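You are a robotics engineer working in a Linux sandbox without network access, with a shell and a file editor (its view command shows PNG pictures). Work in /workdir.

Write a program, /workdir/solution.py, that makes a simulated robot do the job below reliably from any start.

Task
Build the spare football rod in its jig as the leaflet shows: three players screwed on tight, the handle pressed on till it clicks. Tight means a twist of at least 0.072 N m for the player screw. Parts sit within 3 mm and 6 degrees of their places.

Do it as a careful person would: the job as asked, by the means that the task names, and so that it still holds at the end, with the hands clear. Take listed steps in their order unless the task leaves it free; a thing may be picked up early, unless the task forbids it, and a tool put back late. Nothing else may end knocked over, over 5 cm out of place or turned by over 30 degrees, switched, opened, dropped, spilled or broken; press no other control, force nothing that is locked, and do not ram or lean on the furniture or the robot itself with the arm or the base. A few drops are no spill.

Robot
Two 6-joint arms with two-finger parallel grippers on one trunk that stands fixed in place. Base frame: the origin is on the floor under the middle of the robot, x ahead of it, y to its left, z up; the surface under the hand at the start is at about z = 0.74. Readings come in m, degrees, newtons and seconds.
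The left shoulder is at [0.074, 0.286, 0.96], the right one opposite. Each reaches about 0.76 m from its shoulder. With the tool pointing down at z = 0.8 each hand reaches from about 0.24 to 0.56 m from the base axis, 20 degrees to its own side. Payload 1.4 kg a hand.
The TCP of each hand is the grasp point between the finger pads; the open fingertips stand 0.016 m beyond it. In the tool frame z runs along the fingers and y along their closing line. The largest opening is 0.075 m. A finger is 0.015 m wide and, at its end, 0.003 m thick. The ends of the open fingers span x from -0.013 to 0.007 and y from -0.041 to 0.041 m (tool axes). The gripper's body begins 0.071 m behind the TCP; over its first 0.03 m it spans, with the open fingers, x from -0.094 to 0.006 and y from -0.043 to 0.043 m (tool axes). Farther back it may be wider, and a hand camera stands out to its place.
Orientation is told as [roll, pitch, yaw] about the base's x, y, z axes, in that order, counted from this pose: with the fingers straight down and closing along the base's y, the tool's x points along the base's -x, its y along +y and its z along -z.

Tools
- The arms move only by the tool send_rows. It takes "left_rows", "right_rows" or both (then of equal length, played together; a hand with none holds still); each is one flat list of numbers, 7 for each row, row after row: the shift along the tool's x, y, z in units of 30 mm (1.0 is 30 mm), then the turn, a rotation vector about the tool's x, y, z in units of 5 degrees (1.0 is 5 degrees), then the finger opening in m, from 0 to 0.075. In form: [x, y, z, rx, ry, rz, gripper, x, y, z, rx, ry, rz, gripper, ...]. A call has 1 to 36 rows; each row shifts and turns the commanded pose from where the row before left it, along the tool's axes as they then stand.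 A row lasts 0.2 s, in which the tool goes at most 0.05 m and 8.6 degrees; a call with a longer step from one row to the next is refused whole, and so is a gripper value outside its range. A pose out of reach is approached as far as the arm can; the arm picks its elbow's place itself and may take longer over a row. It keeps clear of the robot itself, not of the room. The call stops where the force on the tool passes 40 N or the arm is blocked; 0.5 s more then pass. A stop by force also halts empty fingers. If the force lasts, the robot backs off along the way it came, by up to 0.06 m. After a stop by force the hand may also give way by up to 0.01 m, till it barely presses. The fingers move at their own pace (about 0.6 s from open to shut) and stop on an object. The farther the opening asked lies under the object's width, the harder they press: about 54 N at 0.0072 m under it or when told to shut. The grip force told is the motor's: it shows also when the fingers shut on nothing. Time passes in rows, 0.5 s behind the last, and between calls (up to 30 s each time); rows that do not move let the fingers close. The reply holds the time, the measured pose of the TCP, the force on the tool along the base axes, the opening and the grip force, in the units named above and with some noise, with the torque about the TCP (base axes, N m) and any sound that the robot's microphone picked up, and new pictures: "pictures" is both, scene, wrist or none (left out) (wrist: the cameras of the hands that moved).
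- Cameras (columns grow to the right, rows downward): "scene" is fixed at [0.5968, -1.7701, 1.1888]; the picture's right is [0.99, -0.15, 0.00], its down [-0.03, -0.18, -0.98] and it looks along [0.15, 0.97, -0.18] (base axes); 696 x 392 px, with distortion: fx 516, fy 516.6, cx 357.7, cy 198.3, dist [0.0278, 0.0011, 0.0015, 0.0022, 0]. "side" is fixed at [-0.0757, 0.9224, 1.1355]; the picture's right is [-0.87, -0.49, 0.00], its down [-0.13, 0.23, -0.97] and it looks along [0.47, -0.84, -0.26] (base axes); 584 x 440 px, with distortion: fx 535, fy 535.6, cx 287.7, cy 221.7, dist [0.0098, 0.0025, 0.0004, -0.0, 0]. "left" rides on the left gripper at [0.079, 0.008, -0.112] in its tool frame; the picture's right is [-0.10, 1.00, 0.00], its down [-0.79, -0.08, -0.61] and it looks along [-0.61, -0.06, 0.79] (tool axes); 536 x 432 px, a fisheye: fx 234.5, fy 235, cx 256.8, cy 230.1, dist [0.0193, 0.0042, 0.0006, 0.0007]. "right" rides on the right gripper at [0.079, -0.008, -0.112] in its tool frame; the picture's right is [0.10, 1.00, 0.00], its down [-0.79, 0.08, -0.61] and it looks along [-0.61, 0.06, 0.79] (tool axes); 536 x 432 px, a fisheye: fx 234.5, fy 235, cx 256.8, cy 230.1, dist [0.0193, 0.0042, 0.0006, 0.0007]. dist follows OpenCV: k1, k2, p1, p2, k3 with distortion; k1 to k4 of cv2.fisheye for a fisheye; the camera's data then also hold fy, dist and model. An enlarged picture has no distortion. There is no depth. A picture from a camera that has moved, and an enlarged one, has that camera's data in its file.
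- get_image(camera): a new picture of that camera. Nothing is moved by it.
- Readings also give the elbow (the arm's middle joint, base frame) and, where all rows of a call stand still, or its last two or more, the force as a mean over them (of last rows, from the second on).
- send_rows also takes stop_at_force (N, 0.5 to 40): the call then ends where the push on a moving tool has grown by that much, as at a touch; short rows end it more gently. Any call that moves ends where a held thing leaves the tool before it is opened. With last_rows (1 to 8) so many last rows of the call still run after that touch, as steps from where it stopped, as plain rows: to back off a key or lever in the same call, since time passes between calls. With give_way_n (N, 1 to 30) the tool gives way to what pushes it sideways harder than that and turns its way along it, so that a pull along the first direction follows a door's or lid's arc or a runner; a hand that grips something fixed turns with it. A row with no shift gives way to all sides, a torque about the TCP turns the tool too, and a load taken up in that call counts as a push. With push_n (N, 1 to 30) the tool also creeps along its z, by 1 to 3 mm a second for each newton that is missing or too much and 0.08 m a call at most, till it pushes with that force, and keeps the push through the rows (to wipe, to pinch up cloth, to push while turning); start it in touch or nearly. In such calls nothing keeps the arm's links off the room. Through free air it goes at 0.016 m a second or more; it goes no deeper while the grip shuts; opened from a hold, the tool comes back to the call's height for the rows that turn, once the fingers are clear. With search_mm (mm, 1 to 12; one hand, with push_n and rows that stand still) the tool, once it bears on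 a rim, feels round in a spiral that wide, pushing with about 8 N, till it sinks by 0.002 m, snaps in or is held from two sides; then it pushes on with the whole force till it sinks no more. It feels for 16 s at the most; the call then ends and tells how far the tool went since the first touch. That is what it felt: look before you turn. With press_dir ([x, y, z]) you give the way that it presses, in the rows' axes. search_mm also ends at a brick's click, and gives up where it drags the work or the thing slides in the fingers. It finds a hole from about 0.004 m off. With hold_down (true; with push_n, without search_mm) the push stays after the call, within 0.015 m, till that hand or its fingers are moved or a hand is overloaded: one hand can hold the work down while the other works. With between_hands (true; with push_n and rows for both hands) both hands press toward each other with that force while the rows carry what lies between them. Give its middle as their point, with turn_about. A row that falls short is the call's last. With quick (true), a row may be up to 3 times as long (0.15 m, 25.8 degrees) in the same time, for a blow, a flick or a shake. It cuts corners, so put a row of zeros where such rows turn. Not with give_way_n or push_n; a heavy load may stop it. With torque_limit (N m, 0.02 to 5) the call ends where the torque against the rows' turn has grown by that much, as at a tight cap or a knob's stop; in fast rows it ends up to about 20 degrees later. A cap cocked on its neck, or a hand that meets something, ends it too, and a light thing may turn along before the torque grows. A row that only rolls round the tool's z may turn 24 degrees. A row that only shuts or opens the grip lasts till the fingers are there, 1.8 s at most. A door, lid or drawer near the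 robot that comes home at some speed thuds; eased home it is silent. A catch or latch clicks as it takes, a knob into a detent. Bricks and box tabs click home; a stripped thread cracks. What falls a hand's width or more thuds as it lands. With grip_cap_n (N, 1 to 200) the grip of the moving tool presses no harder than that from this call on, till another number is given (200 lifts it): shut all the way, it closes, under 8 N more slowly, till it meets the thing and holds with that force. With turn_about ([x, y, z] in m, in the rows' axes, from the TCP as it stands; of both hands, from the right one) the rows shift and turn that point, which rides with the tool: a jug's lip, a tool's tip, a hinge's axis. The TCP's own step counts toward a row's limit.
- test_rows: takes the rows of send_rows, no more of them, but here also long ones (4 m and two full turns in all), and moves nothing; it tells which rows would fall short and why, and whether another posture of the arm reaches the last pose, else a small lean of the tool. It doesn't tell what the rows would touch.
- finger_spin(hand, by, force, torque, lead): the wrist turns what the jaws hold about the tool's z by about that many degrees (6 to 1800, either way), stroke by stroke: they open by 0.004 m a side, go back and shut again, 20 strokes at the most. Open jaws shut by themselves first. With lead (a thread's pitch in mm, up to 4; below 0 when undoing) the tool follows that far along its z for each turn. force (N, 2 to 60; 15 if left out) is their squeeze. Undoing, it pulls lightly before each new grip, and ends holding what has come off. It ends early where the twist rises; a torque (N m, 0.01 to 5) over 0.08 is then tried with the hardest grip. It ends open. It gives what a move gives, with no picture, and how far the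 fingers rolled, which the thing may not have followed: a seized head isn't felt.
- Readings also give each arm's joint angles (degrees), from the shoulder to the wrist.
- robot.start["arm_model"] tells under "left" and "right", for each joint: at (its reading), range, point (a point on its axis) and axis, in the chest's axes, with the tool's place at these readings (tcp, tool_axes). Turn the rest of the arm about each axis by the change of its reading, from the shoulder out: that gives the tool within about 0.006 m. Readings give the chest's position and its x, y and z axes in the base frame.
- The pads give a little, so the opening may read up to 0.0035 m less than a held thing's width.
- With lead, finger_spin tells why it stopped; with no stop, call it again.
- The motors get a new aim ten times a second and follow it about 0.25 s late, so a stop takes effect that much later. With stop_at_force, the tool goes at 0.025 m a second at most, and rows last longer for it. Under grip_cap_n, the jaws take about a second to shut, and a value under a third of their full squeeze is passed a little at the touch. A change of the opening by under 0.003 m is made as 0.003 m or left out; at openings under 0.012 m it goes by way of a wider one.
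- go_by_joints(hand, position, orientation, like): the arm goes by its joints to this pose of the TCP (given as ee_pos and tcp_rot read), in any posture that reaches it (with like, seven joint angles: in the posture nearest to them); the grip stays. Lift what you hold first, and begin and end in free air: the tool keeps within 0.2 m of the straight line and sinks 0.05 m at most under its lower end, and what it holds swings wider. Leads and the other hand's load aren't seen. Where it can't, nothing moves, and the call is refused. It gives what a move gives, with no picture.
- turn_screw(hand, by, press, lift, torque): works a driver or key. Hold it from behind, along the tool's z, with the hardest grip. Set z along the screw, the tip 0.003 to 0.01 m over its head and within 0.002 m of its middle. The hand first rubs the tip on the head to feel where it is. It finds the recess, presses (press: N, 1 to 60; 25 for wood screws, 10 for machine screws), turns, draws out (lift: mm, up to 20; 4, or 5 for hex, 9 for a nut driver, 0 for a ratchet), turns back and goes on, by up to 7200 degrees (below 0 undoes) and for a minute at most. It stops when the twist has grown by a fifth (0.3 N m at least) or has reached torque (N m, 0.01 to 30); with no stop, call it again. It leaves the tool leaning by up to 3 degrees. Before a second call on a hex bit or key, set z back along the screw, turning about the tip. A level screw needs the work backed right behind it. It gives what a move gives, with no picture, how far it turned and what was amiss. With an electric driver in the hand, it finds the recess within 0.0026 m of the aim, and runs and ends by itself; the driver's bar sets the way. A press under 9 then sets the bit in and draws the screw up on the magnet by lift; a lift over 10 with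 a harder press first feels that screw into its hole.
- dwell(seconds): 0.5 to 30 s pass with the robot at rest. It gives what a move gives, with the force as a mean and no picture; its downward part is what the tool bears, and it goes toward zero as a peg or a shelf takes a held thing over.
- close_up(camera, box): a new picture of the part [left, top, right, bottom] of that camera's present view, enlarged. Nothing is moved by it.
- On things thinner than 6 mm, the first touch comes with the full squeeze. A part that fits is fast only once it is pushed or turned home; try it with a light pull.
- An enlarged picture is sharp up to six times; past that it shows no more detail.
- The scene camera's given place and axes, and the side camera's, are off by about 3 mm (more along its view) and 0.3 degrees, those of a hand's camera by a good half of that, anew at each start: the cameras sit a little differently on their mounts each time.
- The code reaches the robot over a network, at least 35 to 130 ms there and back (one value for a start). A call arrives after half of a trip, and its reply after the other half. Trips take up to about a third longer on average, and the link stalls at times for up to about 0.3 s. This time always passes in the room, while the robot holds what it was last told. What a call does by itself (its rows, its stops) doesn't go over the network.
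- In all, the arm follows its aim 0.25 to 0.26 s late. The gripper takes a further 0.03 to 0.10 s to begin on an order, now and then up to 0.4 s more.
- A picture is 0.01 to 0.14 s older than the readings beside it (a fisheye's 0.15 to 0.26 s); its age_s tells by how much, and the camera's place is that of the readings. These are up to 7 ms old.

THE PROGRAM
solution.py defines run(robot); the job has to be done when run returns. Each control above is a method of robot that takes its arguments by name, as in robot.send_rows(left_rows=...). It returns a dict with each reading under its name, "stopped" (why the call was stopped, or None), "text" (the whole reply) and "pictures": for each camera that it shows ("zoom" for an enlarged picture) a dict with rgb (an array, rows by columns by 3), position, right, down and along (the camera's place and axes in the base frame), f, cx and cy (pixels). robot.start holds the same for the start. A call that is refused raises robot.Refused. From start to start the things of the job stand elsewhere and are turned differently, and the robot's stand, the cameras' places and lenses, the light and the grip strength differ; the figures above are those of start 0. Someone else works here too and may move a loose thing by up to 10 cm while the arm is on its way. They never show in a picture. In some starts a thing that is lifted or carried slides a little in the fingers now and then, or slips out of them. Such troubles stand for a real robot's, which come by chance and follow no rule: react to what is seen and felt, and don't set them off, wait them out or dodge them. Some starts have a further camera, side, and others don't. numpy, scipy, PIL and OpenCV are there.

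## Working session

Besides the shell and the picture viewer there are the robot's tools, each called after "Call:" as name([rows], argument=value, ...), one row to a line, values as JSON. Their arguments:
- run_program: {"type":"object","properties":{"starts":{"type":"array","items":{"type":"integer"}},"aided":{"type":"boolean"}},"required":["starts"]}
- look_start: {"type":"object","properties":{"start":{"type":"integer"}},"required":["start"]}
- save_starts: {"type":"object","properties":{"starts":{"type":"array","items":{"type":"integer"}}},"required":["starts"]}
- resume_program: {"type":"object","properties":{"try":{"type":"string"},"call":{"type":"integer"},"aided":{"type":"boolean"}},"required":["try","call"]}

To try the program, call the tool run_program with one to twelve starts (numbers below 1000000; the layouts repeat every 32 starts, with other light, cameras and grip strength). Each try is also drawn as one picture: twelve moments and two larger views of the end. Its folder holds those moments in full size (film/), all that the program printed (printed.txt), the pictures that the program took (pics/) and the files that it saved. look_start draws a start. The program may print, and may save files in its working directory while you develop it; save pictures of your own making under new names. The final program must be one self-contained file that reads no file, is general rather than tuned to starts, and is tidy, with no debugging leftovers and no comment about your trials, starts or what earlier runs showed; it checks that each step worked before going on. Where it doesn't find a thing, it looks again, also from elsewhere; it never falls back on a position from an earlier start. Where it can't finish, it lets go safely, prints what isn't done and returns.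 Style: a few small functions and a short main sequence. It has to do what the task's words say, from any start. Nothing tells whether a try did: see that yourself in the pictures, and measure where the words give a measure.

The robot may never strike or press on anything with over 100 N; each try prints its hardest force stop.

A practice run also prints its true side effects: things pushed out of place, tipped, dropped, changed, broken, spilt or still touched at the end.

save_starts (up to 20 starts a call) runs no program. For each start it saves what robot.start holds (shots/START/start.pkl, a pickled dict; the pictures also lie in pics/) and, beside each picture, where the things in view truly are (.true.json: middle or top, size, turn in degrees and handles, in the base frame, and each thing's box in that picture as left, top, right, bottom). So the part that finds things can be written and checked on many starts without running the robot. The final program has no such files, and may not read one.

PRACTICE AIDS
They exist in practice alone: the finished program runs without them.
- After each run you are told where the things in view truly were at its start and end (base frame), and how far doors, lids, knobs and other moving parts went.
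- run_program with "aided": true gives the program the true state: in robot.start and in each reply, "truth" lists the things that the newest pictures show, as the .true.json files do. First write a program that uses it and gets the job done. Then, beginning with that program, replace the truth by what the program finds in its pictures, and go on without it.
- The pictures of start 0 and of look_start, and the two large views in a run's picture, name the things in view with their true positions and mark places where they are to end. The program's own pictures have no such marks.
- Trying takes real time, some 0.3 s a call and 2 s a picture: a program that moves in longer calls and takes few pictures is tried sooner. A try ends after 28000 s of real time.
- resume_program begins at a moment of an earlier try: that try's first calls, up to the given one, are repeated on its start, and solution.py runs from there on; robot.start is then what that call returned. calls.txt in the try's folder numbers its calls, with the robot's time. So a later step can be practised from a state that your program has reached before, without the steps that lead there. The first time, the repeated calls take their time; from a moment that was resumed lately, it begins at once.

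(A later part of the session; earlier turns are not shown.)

View /workdir/runs/043_start39/film.png

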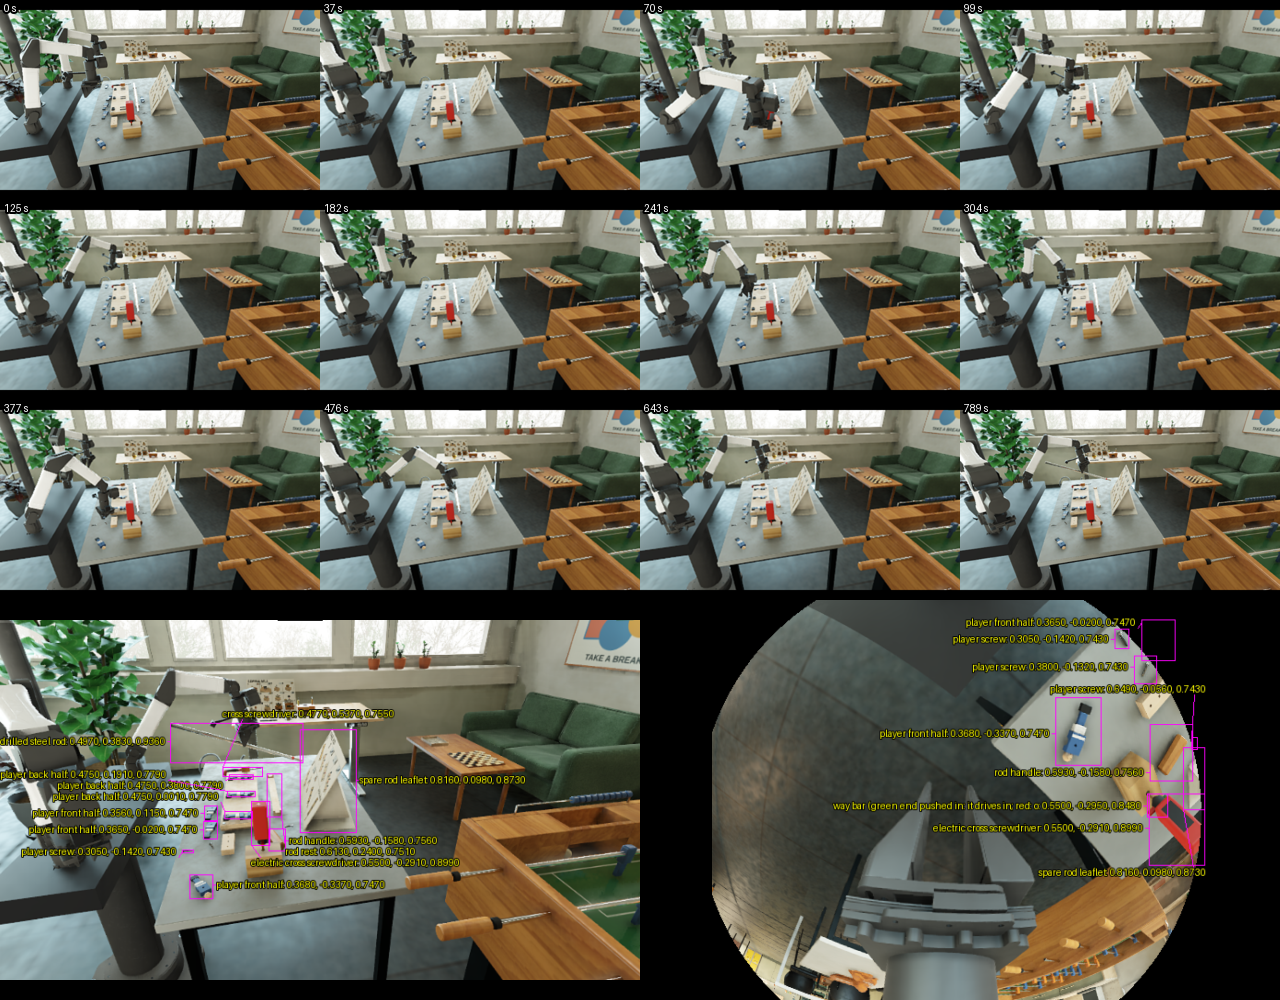

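```bash
cd /workdir && cat src/f_find.py src/g_carry.py
```

```text
# ---------------------------------------------------------------- finding things

def find_jig(arm, view):
    """Matches a plan of the board, light wood with dark nests, for each likely error of the camera's axes."""
    step, eye = 3 * MM, view.eye
    corner = np.array([-0.105, -0.25])
    x, y = np.meshgrid(np.arange(corner[0], 0.065, step), np.arange(corner[1], 0.305, step), indexing='ij')
    board = np.full(x.shape, 0.4, np.float32)
    for (low, high), shade in [(JIG.solids[-2], 1)] + [(solid, 0) for solid in JIG.dark]:
        board[(x > low[0] - MM) & (x < high[0] + MM) & (y > low[1] - MM) & (y < high[1] + MM)] = shade
    board -= cv2.GaussianBlur(board, (0, 0), 8)
    best = []
    for angles in itertools.product((-5, -2.5, 0, 2.5, 5), (-5, -2.5, 0, 2.5, 5), (-8, -4, 0, 4, 8)):
        view.eye = pose(Rotation.from_euler('xyz', angles, degrees=True).as_matrix() @ eye[:3, :3], eye[:3, 3])
        points, colour, seen = view.plan(corner - (0.15, 0.25), (0.2, 0.55), BOARD + 4 * MM, step)
        wood = np.log(np.maximum(colour[..., 0] - 0.5 * colour[..., 2], 0) + 20)
        wood = (wood - cv2.GaussianBlur(wood * seen, (0, 0), 8) / (cv2.GaussianBlur(seen * np.float32(1), (0, 0), 8) + 1e-3)) * seen
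        match = cv2.matchTemplate(wood.astype(np.float32), board, cv2.TM_CCOEFF_NORMED)
        off = np.linalg.norm(points[:match.shape[0], :match.shape[1], :2] - corner, axis=-1)
        match[off > 0.07 + 3 * arm.unsure[0, 0] ** 0.5] = -1
        place = points[np.unravel_index(match.argmax(), match.shape)][:2] - corner
        best.append((match.max(), eye @ inv(view.eye) @ shift(*place)))
    view.eye = eye
    return any(arm.fix(view, guess=guess, unsure=doubt(4, 1.5)) for _, guess in sorted(best, key=lambda b: -b[0])[:3])


def ramp(value, low, high):
    return np.clip((value - low) / (high - low), 0, 1)


def marks(view):
    """How blue, wooden, orange, red and rough each pixel is."""
    size = max(1.0, view.lens['f'] * -view.eye[2, 2] / (view.eye[2, 3] - TABLE) / 1900)
    log = np.log(cv2.GaussianBlur(view.rgb, (0, 0), 0.8 * size ** 0.5) + 12)
    warm, green, light = log[..., 0] - log[..., 2], log[..., 1] - (log[..., 0] + log[..., 2]) / 2, log.mean(-1)
    grey = (np.abs(warm) < 0.2) & (np.abs(green) < 0.1) & (light > np.median(light) - 0.4)
    warm, green, light = (value - np.median(value[grey]) for value in (warm, green, light))
    rough = cv2.GaussianBlur(np.abs(light - cv2.GaussianBlur(light, (0, 0), 2 * size ** 0.5)), (0, 0), 1.5 * size)
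    rough = ramp(rough - 2 * np.median(rough), 0.01 / size, 0.055 / size)
    red = ramp(-green, 0.15, 0.3)
    return dict(blue=ramp(-warm, 0.3, 0.55), wood=ramp(warm, 0.07, 0.16) * (1 - red), orange=ramp(warm, 0.45, 0.65) * (1 - red),
                red=red, rough=cv2.morphologyEx(rough, cv2.MORPH_CLOSE, np.ones((int(4 * size) | 1,) * 2)))


def lying(height, pitch=0):
    return shift(z=TABLE + height * MM) @ turn(Y, pitch)


# For each kind: how it lies on the table, the heights at which it is sought, and the patches
# (mark, from x, to x, half width, weight) of its look from above; later patches are painted over earlier ones.
HALF_LOOK = [('blue', -85, 30, 24, -0.7), ('blue', -22, 17, 15, 1), ('blue', -61, -37, 8, 1)]
ROD_LOOK = [('rough', -345, 285, 14, -0.5), ('rough', -330, 270, 8, 1), ('red', -285, -275, 8, 20)]
LOOKS = {
    BACK: (lying(14), (11,), HALF_LOOK),
    FRONT: (lying(0), (11,), HALF_LOOK),
    HANDLE: (lying(15.5), (16,), [('orange', -62, 62, 27, -0.7), ('orange', -50, 50, 15, 1)]),
    SCREWDRIVER: (lying(15), (18,), [('red', -60, 65, 24, -0.3), ('red', -48, -26, 15, 1), ('red', 34, 54, 10, 1), ('rough', 62, 150, 3, 1)]),
    SCREW_BLOCK: (lying(20), (20,), [('wood', -30, 30, 60, -0.4), ('wood', -20, 20, 50, 1), ('rough', -23, 23, 53, 3), ('rough', -17, 17, 47, 0)]),
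    TOOL_BLOCK: (lying(70), (0, 70), [('wood', -62, 62, 45, -0.7), ('wood', -52, 52, 35, 1), ('red', -40, 52, 30, 1)]),
    RESTING_ROD: (lying(22), (22,), ROD_LOOK),
    LOOSE_ROD: (lying(8), (8,), ROD_LOOK),
    LEAFLET: (lying(0), (2,), [('rough', -14, 0, 210, -0.5), ('rough', -2, 3, 210, 1)]),
    SCREW: (shift(x=-15 * MM) @ lying(4.8, 4.35), (3.5,), [('rough', *patch) for patch in (
        (-21, 22, 11, -0.8), (-21, 22, 8, -0.5), (-21, 22, 6.5, -0.3), (-18, 19, 5, 0), (-29, -19, 5, -1), (20, 30, 5, -1),
        (-15, 16, 3.5, 1), (-15.5, -10, 5.5, 1))]),
}
ROUGHLY = {BACK: doubt((3, 3, 1.5), (1, 1, 5)), FRONT: doubt((3, 3, 1.5), (1, 1, 5)), HANDLE: doubt((3, 3, 1.5), (10, 1, 5)),
           SCREW: doubt((1, 1.2, 0.1), (0.1, 0.1, 6), shift(x=-15 * MM))}


def plan_of(views, mark, low, high, heights, step, hidden, floor=TABLE):
    """The mean of a mark over the views, as seen from above; what the `hidden` things cover is left out."""
    x, y = np.meshgrid(np.arange(low[0], high[0], step), np.arange(low[1], high[1], step), indexing='ij')
    total, weight = np.zeros(x.shape), np.full(x.shape, 0.01)
    for view in views:
        view.marks = view.marks or marks(view)
        bare = view.without(hidden, floor)
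        pixels = [view.project(np.stack([x, y, np.full(x.shape, floor + z * MM)], -1)) for z in heights]
        seen = np.all([bare.sees(p) for p in pixels], 0) / ((x - view.eye[0, 3]) ** 2 + (y - view.eye[1, 3]) ** 2 + 0.01) ** 2
        total += seen * np.min([sample(view.marks[mark], p) for p in pixels], 0)
        weight += seen
    near, far = (BOARD_NEAR, BOARD_FAR) if floor == BOARD else (NEAR, FAR + 0.1 * X[:2])
    return (total / weight * (x > near[0]) * (x < far[0]) * (y > near[1]) * (y < far[1])).astype(np.float32)


def spot(views, shape, low, high, hidden=(), headings=range(0, 360, 8), step=1.5 * MM, count=1, floor=TABLE):
    """The likeliest places of a thing that lies on the floor between two corners, with their scores (1 is a full match)."""
    origin, heights, patches = LOOKS[shape]
    corners = np.array([(x, y, 0) for _, a, b, w, _ in patches for x in (a, b) for y in (w, -w)]) * MM
    reach = np.ceil(np.abs(apply(turn(Z, list(headings)), corners)).max((0, 1))[:2] / step).astype(int)
    plans = {mark: plan_of(views, mark, low - reach * step, high + reach * step, heights, step, hidden, floor) for mark in {p[0] for p in patches}}
    cells = np.stack(np.meshgrid(*(np.arange(-n, n + 1) * step / MM for n in reach), indexing='ij'), -1)
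    best = way = -1.0
    for angle in headings:
        x, y = np.moveaxis(cells @ turn(Z, angle)[:2, :2], -1, 0)
        paint = {mark: np.zeros(x.shape, np.float32) for mark in plans}
        for mark, a, b, w, weight in patches:
            paint[mark] += (weight - paint[mark]) * np.clip(0.5 + np.minimum(np.minimum(x - a, b - x), w - np.abs(y)) * MM / step, 0, 1)
        score = sum(cv2.matchTemplate(plans[mark], paint[mark], cv2.TM_CCORR) for mark in plans) / sum(p[p > 0].sum() for p in paint.values())
        way, best = np.where(score > best, angle, way), np.maximum(score, best)
    found = []
    for _ in range(count):
        cell = np.unravel_index(best.argmax(), best.shape)
        place = shift(*(low + np.array(cell) * step), floor - TABLE) @ turn(Z, way[cell])
        found.append((best[cell], place @ origin))
        cv2.fillConvexPoly(best, cv2.convexHull(((apply(place, corners)[:, 1::-1] - low[::-1]) / step).astype(np.int32)), -1)
    return found


def calibrate(bench):
    """Finds the jig, and lets each arm learn its errors from several views of it."""
    left, right = bench.arms
    if not find_jig(left, left.look()):
        raise Trouble('the jig was not found')
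    right.error[BASE] = left.error[BASE] + np.subtract(SHOULDERS['right'], SHOULDERS['left'])
    right.unsure[BASE, BASE] = left.unsure[BASE, BASE] + np.eye(3) * 0.006 ** 2
    find_jig(right, right.look())
    for arm in bench.arms:
        arm.find_fingers()
        for y, side in ((0.19, ABOVE), (0.05, RIGHT), (0.15, LEFT), (0.1, ABOVE)):
            bench.look_at(np.array([-0.02, arm.side * y, BOARD]), 0.22, 0.12, side, [arm])
        arm.find_fingers()


def refine(bench, view, thing, unsure, least=0.5):
    """Fits a thing's outline near where it is thought to be; says whether enough of it is there."""
    T, share, _ = fit(view, thing.shape, thing.T, unsure, bench.but(thing, bench.unseen))
    note('refine', view, thing, T, share)
    if share > least:
        thing.T = T
    return share > least


def shows_bore(bench, view, handle, T):
    """Whether the end that a handle at T turns to x has the bore, which is shaded unevenly; None if that end does not show."""
    face = apply(T, 50 * MM * X + np.arange(1, 10)[:, None, None] * MM * turn(X, np.arange(0, 360, 10.0))[:, :3, 1])
    pixels = view.project(face)
    if unit(view.eye[:3, 3] - face[0, 0]) @ T[:3, 0] > 0.3 and view.without(bench.but(handle, bench.unseen)).sees(pixels).all():
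        light = np.log(sample(cv2.GaussianBlur(view.rgb, (0, 0), 1), pixels).mean(-1) + 12)
        note('bore', np.ptp(np.percentile(light, (8, 92))))
        return bool(np.ptp(np.percentile(light, (8, 92))) > 0.3)


def find_bore(bench, handle):
    """Looks at an end of the handle to learn which way round it lies; if neither shows, the way to the rod will tell."""
    for side, way in itertools.product((ABOVE, LEFT, RIGHT, NEARSIDE), (0, 180)):
        with contextlib.suppress(Trouble):
            view = bench.look_at(apply(handle.T @ turn(Z, way), 0.09 * X), 0.17, 0.07, side)
            found = refine(bench, view, handle, doubt((3, 3, 1.5), (10, 1, 3)))
            bore = shows_bore(bench, view, handle, handle.T @ turn(Z, way)) if found else None
            if bore is not None:
                handle.T = handle.T @ turn(Z, way + 180 * (not bore))
                return


def find_near(bench, view, thing, radius, turned=180, others=()):
    """Seeks a thing within the radius of where it was, on the table or on the board; gives its score, or 0 if it is not there."""
    place, small, hidden = thing.T @ inv(LOOKS[thing.shape][0]), thing.shape is SCREW, bench.but(thing, bench.unseen) + list(others)
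    floors = [(TABLE, NEAR - 0.01, FAR), (BOARD, BOARD_NEAR, BOARD_FAR)][::-1 if place[2, 3] > 0.02 else 1]
    for floor, low, high in floors[:1 if radius < 0.05 else 2]:
        low, high = np.maximum(place[:2, 3] - radius, low), np.minimum(place[:2, 3] + radius, high)
        headings = heading(place) + np.arange(-turned, turned + 1, 4 if small else 8)
        if (high > low + 2 * MM).all():
            (score, T), = spot([view], thing.shape, low, high, hidden, headings, (0.5 if small else 1.5) * MM, 1, floor)
            note('near', view, thing, T, score)
            if score > (0.5 if turned > 90 else 0.4):
                thing.T = T @ turn(Z, 180 * (thing.shape is HANDLE and T[:3, 0] @ thing.T[:3, 0] < 0))
                return score * (refine(bench, view, thing, ROUGHLY[thing.shape]) or small)
    return 0


def find_halves(bench, views):
    """A front has a light stripe where a back is blue."""
    for score, T in spot(views, BACK, NEAR, FAR, bench.things, count=6):
        stripe = apply(T, -16 * MM * X)[:2]
        front = plan_of(views, 'blue', stripe - 2 * MM, stripe + 3 * MM, (13,), MM, ()).mean() < 0.75
        shape, T = (FRONT, T @ shift(z=-14 * MM)) if front else (BACK, T)
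        if score > 0.45 and bench.lacks(shape):
            bench.add(shape, T)


def find_fixture(bench, views, shape, places, unsure):
    """Of some likely places of a thing, takes the one where most of its outline shows in the three best views."""
    found = []
    for _, T in places:
        best = sorted(views, key=lambda view: len(outline(view, shape, T, bench.things)[0]))[-3:]
        fits = [fit(view, shape, T, unsure, bench.things)[:2] for view in best]
        found.append((np.mean([share for _, share in fits]), max(fits[::-1], key=lambda f: f[1])[0]))
    share, T = max(found, key=lambda f: f[0])
    note('block', place_text(T), share)
    if share > (0.6 if shape is RESTING_ROD else 0.75) - 0.1 * bench.surveys:
        return bench.add(shape, T)


def find_rod(bench, views):
    """Finds the rod in its rest, and the leaflet behind it."""
    places = spot(views, RESTING_ROD, np.array([0.05, -0.15]), np.array([0.25, 0.25]), bench.things, np.arange(75, 105, 0.5), count=4)
    rod = find_fixture(bench, views, RESTING_ROD, places, doubt((10, 10, 1), (0.5, 0.5, 1.5)))
    if rod and bench.lacks(LEAFLET):
        (_, T), = spot(views, LEAFLET, np.array([rod.T[0, 3] + 0.025, -0.2]), np.array([0.3, 0.16]), bench.things, range(-16, 17))
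        bench.add(LEAFLET, T)


def fit_through(views, shape, T, unsure, others):
    """Fits an outline in one view after the other; gives the mean share that was found, and the pose."""
    shares = []
    for view in views * 2:
        T, share, information = fit(view, shape, T, unsure, others)
        unsure = np.linalg.inv(np.linalg.inv(unsure) + information / 16) + doubt(0.7, 0.1)
        shares.append(share)
    note('through', place_text(T), np.round(shares, 2))
    return np.mean(shares[len(views):]), T


def find_roll(bench, rod):
    """Learns how far a rod has rolled: its middle hole shows as a dark spot in its mirror."""
    rolls, dark = np.arange(-90, 270, 3.0), 0
    outward = turn(X, rolls)[:, :3, 2]
    skin = apply(rod.T, 8 * MM * outward + np.array([-6, -1, 1, 6])[:, None, None] * MM * X)
    for side in (ABOVE, NEARSIDE, RIGHT):
        view = bench.look_at(rod.T[:3, 3], 0.16, 0.05, side)
        light = np.log(sample(cv2.GaussianBlur(view.rgb, (0, 0), 1.5), view.project(skin)).mean(-1) + 12)
        facing = outward @ rod.T[:3, :3].T @ unit(view.eye[:3, 3] - rod.T[:3, 3]) > 0.2
        dark += facing * (light[::3].mean(0) - light[1:3].mean(0))
    dark = sum(np.roll(dark[:60] + dark[60:], step) for step in range(-6, 7))
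    note('roll', rolls[dark.argmax()], dark[::3].round())
    rod.T = rod.T @ turn(X, rolls[dark.argmax()])


def find_loose_rod(bench, rod):
    """Finds the rod after it has left the hand: on the table, in its rest, in the grooves or on the halves."""
    spots = ((-0.25, ABOVE), (-0.25, NEARSIDE), (-0.25, RIGHT), (0, ABOVE), (0.2, ABOVE), (0.2, NEARSIDE))
    views = [bench.look_at(np.array([0.05, y, BOARD]), 0.3, 0.16, side) for y, side in spots]
    places = [T for floor in (TABLE, -30 * MM, -8 * MM, 0) for _, T in
              spot(views, LOOSE_ROD, np.array([-0.15, -0.1]), np.array([0.25, 0.2]), (), np.arange(80, 100, 0.5), floor=floor)]
    share, T = max((fit_through(views, LOOSE_ROD, T, doubt(4, (0.1, 1, 1)), bench.but(rod)) for T in places), key=lambda f: f[0])
    if share < 0.45:
        raise Trouble('the rod was not found')
    rod.T = T
    find_roll(bench, rod)


def find_block(bench, views, shape):
    places = [place for headings in ((0,), (90,), range(0, 180, 3)) for place in spot(views, shape, NEAR, FAR, bench.things, headings, count=3)]
    find_fixture(bench, views, shape, places, doubt((10, 10, 1), (0.5, 0.5, 5)))


def find_screws(bench, views):
    """Looks closely at each place that may hold a screw, and keeps the likeliest; one that gave trouble counts for less."""
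< truncated lines 252-370 >
...above)
    fine[fine] = relief.admits(arm, q[fine], openings[fine], relief.tight)
    cost[fine] += 5 * ~relief.admits(arm, q[fine], openings[fine], relief.easy)
    return np.where(fine, cost, np.inf)


def free_places(thing, relief):
    """Places on the table, at any heading, where the thing would lie well clear of all else."""
    x, y, yaw = np.meshgrid(np.arange(NEAR[0] + 0.03, 0.1, 0.025), np.arange(NEAR[1] + 0.1, FAR[1] - 0.08, 0.03), np.arange(0, 360, 30.0))
    places = (shift(x, y) @ turn(Z, yaw) @ LOOKS[thing.shape][0]).reshape(-1, 4, 4)
    points = apply(places, thing.skin()[::5]) * (1, 1, 0) + (TABLE + 7 * MM) * Z
    clear = np.all([relief.room(relief.wide, points + step) > 0 for step in round_about(0, 0.008)], 0)
    return places[clear & (points[..., 0].min(-1) > NEAR[0] + 0.012)]


def plan(bench, thing, goals, later=()):
    """Chooses a thing's next move: to one of its goals, or else to a place on the table from which it can be taken
    to one. `later` are things that will be in the way by then. Gives the cost, arm, grip, place and whether it is a goal."""
    grips, now, then = GRIPS[thing.shape], Relief(bench.but(thing)), Relief(bench.but(thing) + list(later))
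    arms, fine = bench.arms, np.flatnonzero(grips.fine)
    costs = grips.costs + 2 * thing.troubles * bench.rng.random(len(grips.costs))
    failed = sum(12 * (apart(thing.T @ grips.poses, tool)[1] < 18) for tool in thing.shunned)
    take = np.array([strain(arm, now, thing.T @ grips.poses, grips.openings) + costs + failed for arm in arms])
    give = np.full(take.shape + (len(goals),), np.inf)
    for k, arm in enumerate(arms):
        give[k, fine] = strain(arm, then, goals @ grips.used[fine, None], grips.openings[fine, None])
    direct = take[..., None] + give + (np.inf if later else 0)
    k, n, goal = np.unravel_index(direct.argmin(), direct.shape)
    best = direct.min(), arms[k], n, goals[goal], True
    if best[0] > 12 and thing.shape not in (ROD, RESTING_ROD):
        places = free_places(thing, then)
        way = 10 * (apart(places, thing.T)[0] + apart(places, goals[0])[0])
        places, way = places[np.argsort(way)[:900]], np.sort(way)[:900]
        legs = []
        for leg in (take, give.min(-1) + costs):
            pairs = [(k, n) for k in (0, 1) for n in np.argsort(leg[k])[:8] if np.isfinite(leg[k, n])]
            legs.append((pairs, np.array([strain(arms[k], then, places @ grips.shut[n], grips.openings[n]) + leg[k, n] for k, n in pairs])))
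        (pairs, first), (_, second) = legs
        if len(first) and len(second):
            total = first + second.min(0) + way + 4
            pair, place = np.unravel_index(total.argmin(), total.shape)
            if total.min() < best[0]:
                best = total.min(), arms[pairs[pair][0]], pairs[pair][1], places[place], False
    return best


def handiest(bench, shape, goals):
    """The loose thing of a kind that lies in the way at its goal, or else is the easiest to bring there.
    One that gave much trouble on the table is sought afresh."""
    doubtful = [thing for thing in bench.loose(shape) if thing.troubles > 2 and (shape is SCREW or thing.T[2, 3] < -0.02)]
    bench.things, bench.doubtful = bench.but(*doubtful), bench.doubtful + [thing.T for thing in doubtful]
    for look in (survey, find_on_board):
        if not bench.loose(shape):
            look(bench)
    if not bench.loose(shape):
        raise Trouble('the part was not found')
    away = {thing: apart(thing.T, goals[0])[0] for thing in bench.loose(shape)}
    return min(away, key=lambda thing: (away[thing] > 0.045, plan(bench, thing, goals)[0] + 10 * away[thing] + 3 * thing.troubles))


def is_there(bench, view, thing, radius, turned=180):
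    """Finds a thing at or near its old place; one that lies on the jig may lie aslant."""
    if thing.shape in (ROD, RESTING_ROD):
        return thing.shape is RESTING_ROD and refine(bench, view, thing, doubt((2, 2, 0.5), (0.2, 0.1, 0.2)))
    if thing.shape is SCREW:
        near = turned < 90 and refine(bench, view, thing, doubt((5, 5, 0.1), (0.1, 0.1, 4), shift(x=-15 * MM)), least=0.64)
    else:
        doubts = [doubt((3, 3, 1.5), (1, 1, 3))] + [doubt((6, 10, 4), (6, 4, 6))] * bool(thing.T[2, 3] > -0.01)
        near = any(refine(bench, view, thing, unsure) for unsure in doubts)
    return near or find_near(bench, view, thing, radius, turned)


def seek(bench, thing):
    """Looks where a thing lies now: at its old place, and round it from other sides."""
    before = thing.T
    for radius, side in ((0.02, ABOVE), (0.11, ABOVE), (0.11, RIGHT), (0.11, LEFT), (0.11, NEARSIDE)):
        middle = apply(thing.T, thing.skin().mean(0))
        view = bench.look_at(middle, 0.2 + radius, (0.05 if thing.shape is SCREW else 0.1) + radius / 2, side)
        if is_there(bench, view, thing, radius):
            if apart(before, thing.T)[0] > 0.02:
                thing.shunned = []
            for block in bench.all(SCREW_BLOCK) + bench.all(TOOL_BLOCK):
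                if apart(block.T, thing.T)[0] < 0.15:
                    refine(bench, view, block, doubt((4, 4, 0.5), (0.2, 0.2, 0.5)))
            return find_bore(bench, thing) if thing.shape is HANDLE else None
    bench.things.remove(thing)
    raise Trouble('it is not where it was')


def around(thing):
    return np.vstack(thing.boxes())


def check_hold(bench, arm, view, unsure):
    """Sees how the held thing sits in the hand."""
    if not any(refine(bench, view, arm.held, unsure * size ** 2) for size in (1, 4)):
        raise Trouble('it does not sit right in the hand')
    arm.hold = inv(arm.tool) @ arm.held.T


def sliding(arm):
    """How a thing may slide and turn between the pads."""
    return doubt((1.5, 0.5, 1.5), (1, 3, 1), shift(z=-0.01) @ arm.hold)


def reach_for(bench, arm, thing, n):
    """Brings the open fingers round a thing, for its nth grip, looking twice on the way."""
    grips, small = GRIPS[thing.shape], thing.shape is SCREW
    grip, up, planned = grips.poses[n], upward(thing.T @ grips.poses[n]), thing.T
    bench.travel(arm, arm.joints(pose(p=HOVER * up) @ thing.T @ grip))
    arm.wide = grips.openings[n]
    arm.grip(arm.wide)
    for lift in (16 * MM, 0):
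        view = arm.look(around(thing), 20)
        hidden = small and view.without(bench.but(thing)).sees(view.project(around(thing))).mean() < 0.7
        if hidden or not is_there(bench, view, thing, 0.012, 24):
            if not hidden and thing.shape not in (ROD, RESTING_ROD):
                raise Trouble('it is not where it was')
            bench.fix(arm, view)
        if np.greater(apart(planned, thing.T), (0.013, 15)).any():
            thing.shunned = []
            raise Trouble('it has moved')
        arm.land(pose(p=lift * up) @ thing.T @ grip, (3 if lift else 1.3) * MM, small and not lift)
    note('grip', arm, thing, grip)
    if apart(arm.tool, thing.T @ grip)[0] > 7 * MM:
        raise Trouble('the hand does not get down to it')


def take(bench, arm, thing, n):
    """Shuts the hand on a thing that lies there, with its nth grip."""
    grips = GRIPS[thing.shape]
    grip, (under, over) = grips.poses[n], (3.7, 2) if grips.fine[n] else (7.5, 12)
    thing.shunned.append(thing.T @ grip)
    reach_for(bench, arm, thing, n)
    if thing.shape is SCREW:
        if not grips.fine[n]:
            arm.grip(max(grips.widths[n] + 5 * MM, 13 * MM))
        thing.T = shift(z=apply(arm.tool, TIP * Z)[2] - apply(thing.T @ grip, TIP * Z)[2]) @ thing.T
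    off = untwist(inv(thing.T @ grip) @ arm.tool) * (1, 0, 1, 0, 1, 0)
    arm.grip(0)
    note('width', arm.width)
    if not max(grips.widths[n] - under * MM, 1.2 * EMPTY) < arm.width < grips.widths[n] + over * MM:
        raise Trouble('the fingers did not shut on it')
    arm.held, arm.hold, thing.shunned = thing, inv(grips.shut[n] @ twist(off)), []
    arm.carry()


def lift(bench, arm):
    """Lifts the held thing off the table, drawing it out first if something stands over it."""
    relief, skin = Relief(bench.but(arm.held)), apply(arm.held.T, arm.held.skin())
    steps = np.vstack([np.zeros(3)] + [size * turn(Z, np.arange(0, 360, 45))[:, :3, 0] for size in (0.005, 0.01, 0.02)])
    aside = steps[np.argmax(relief.room(relief.easy, skin + steps[:, None] + 8 * MM * Z) > 0)]
    if aside.any():
        arm.glide(pose(p=aside + MM * Z) @ arm.tool, step=0.003)
    arm.rise(HOVER * Z)


def let_go(arm, place=None):
    """Opens the hand and takes it clear; what it held then lies at `place`."""
    if place is not None:
        arm.held.T = place
    arm.held = None
    arm.send([arm.aim] * 3, arm.wide, load=np.zeros((2, 3)))
    if arm.tool[2, 3] < 0.045:
        arm.rise(HOVER * upward(arm.tool), step=0.006)


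def lay(bench, arm, place):
    """Lays the held thing on the table."""
    bench.travel(arm, arm.joints(shift(z=HOVER) @ place @ inv(arm.hold)))
    arm.glide(shift(z=-1.5 * MM) @ place @ inv(arm.hold), step=0.004)
    let_go(arm, place)


def awkwardness(bench, relief, shape, T):
    """What the five best grips on a thing at T cost on average; 30 if there is none."""
    grips = GRIPS[shape]
    costs = [strain(arm, relief, T @ grips.poses, grips.openings) + grips.costs for arm in bench.arms]
    return np.minimum(np.sort(costs, axis=None)[:5], 30).mean()


def ways_out(bench, thing, relief):
    """The clear ways over the table that take a thing to where grips get at it better, and what each costs."""
    skin, now = apply(thing.T, thing.skin()), awkwardness(bench, relief, thing.shape, thing.T)
    for way in turn(Z, heading(thing.T) + np.arange(0, 360, 22.5))[:, :3, 0]:
        costs = []
        for length in np.arange(1, 9) * PUSH / 2:
            if relief.room(relief.tight, skin + length * way + 4 * MM * Z) < 0 or min(costs, default=30) < 10:
                break
            costs.append(awkwardness(bench, relief, thing.shape, pose(p=length * way) @ thing.T))
        if min(costs, default=now) < now - 3:
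            yield way, np.min(costs + 2 * np.arange(len(costs))) + 6 * abs(way @ thing.T[:3, 0])


def plan_push(bench, thing):
    """Chooses how the shut fingers can push a thing, with as steep a face as may be: the arm, its first pose and the way."""
    relief, crowded, skin = Relief(bench.but(thing)), Relief(bench.things), apply(thing.T, thing.skin())
    yaw, tilt, lean = (a.ravel() for a in np.meshgrid(np.arange(0, 360, 15.0), np.arange(-25, 51, 7.5), np.arange(-55, 56, 5.0)))
    middle, best, hands = skin.mean(0), [(np.inf,)], hand_at(np.zeros(3), yaw, tilt, lean)
    blade = apply(hands, np.vstack([finger(side, 0, BLADE) for side in (1, -1)]))
    height = blade[..., 2] - blade[..., 2].min(1, keepdims=True)
    for way, price in ways_out(bench, thing, relief):
        foot, brow = (np.where(height < top, blade @ way, -1).max(1) for top in (2.5 * MM, 12 * MM))
        rear = ((skin - middle) @ way)[np.abs((skin - middle) @ np.cross(Z, way)) < 0.012].min()
        starts = pose(p=middle * (1, 1, 0) + np.outer(rear - brow - 3 * MM, way) + np.outer(TABLE - blade[..., 2].min(1), Z)) @ hands
        for arm in bench.arms:
            cost = strain(arm, crowded, starts, 0) + price + (brow - foot) / MM + (np.abs(tilt) + np.abs(lean)) / 20
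            for part in (0.3, 0.6, 1.2):
                cost[cost < np.inf] += strain(arm, relief, pose(p=part * PUSH * way) @ starts[cost < np.inf], 0) / 3
            best.append((cost.min() + 3 * bench.rng.random(), arm, starts[cost.argmin()], way))
    cost, *push = min(best, key=lambda b: b[0])
    return push if np.isfinite(cost) else None


def push_out(bench, thing, arm, start, way):
    """Pushes a thing that is hard to get at out into the open."""
    note('PUSH OUT', arm.hand, place_text(thing.T), place_text(start @ inv(pose(DOWN))), way)
    arm.wide, before = 0, thing.T
    arm.grip(0)
    bench.travel(arm, arm.joints(pose(p=HOVER * upward(start)) @ start))
    is_there(bench, arm.look(around(thing), 20), thing, 0.012, 24)
    start = pose(p=np.subtract(*apply(np.array([thing.T, before]), [thing.skin().mean(0)])[:, 0]) * (1, 1, 0)) @ start
    arm.land(pose(p=16 * MM * upward(start)) @ start, 3 * MM)
    arm.land(start, 3 * MM, touch=True)
    arm.glide(pose(p=1.25 * PUSH * way - 4 * MM * Z) @ start, step=0.003)
    thing.T, thing.shunned = pose(p=0.7 * PUSH * way) @ thing.T, []
    let_go(arm)


def move(bench, thing, goals, later=()):
    """Takes a thing up. If the hand can then bring it to one of its goals, gives that arm and goal; else lays it handier."""
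    seek(bench, thing)
    cost, arm, n, place, direct = plan(bench, thing, goals, later)
    awkward = awkwardness(bench, Relief(bench.but(thing)), thing.shape, thing.T) > 19 - 4 * thing.troubles
    push = awkward and plan_push(bench, thing)
    if push:
        return push_out(bench, thing, *push)
    if np.isinf(cost):
        raise Trouble('no hand gets at it')
    note('plan', arm, thing, n, place, direct, cost)
    take(bench, arm, thing, n)
    lift(bench, arm)
    return (arm, place) if direct else lay(bench, arm, place)


def fetch(bench, shape, goals):
    """Brings a loose thing of a kind into a hand that can take it to one of its goals; gives that arm and goal."""
    thing = bench.busy = handiest(bench, shape, goals)
    for _ in range(8):
        taken = move(bench, thing, goals)
        if taken:
            return taken
    raise Trouble('it could not be taken')


def put_aside(bench, arm):
    """Lays the held thing on a free place, as flat and as low as the hand's hold on it allows."""
    thing, relief, ways = arm.held, Relief(bench.but(arm.held)), []
    places = free_places(thing, relief)
    places = places[np.argsort(apart(places, thing.T)[0])[:1500]]
    for pitch, gap in ((0, 0), (0, 5), (20, 3), (40, 3), (60, 3), (-20, 3), (0, 12)):
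        tilted = places @ turn(Y, pitch)
        tilted = shift(z=TABLE + gap * MM - apply(tilted[0], thing.skin())[:, 2].min()) @ tilted
        cost = strain(arm, relief, tilted @ inv(arm.hold), arm.wide) + 20 * apart(places, thing.T)[0] + bench.rng.random(len(places))
        ways.append((cost.min() + abs(pitch) / 3 + gap, tilted[cost.argmin()], places[cost.argmin()]))
    cost, tilted, place = min(ways, key=lambda way: way[0])
    if np.isinf(cost):
        raise Trouble('no place was found to lay it down')
    lay(bench, arm, tilted)
    thing.T = place


def free_hands(bench):
    """Lays down what a hand still holds, and takes the hands clear."""
    for arm in bench.arms:
        thing = arm.held
        if thing and arm.width < EMPTY:
            let_go(arm, shift(*thing.T[:2, 3]) @ turn(Z, heading(thing.T)) @ LOOKS.get(thing.shape, [np.eye(4)])[0])
        elif thing and thing.shape is ROD:
            lay(bench, arm, bench.all(ROD_REST)[0].T)
        elif thing:
            if thing.T[2, 3] < 0.05:
                lift(bench, arm)
            put_aside(bench, arm)
        elif not arm.parked:
            let_go(arm)
```

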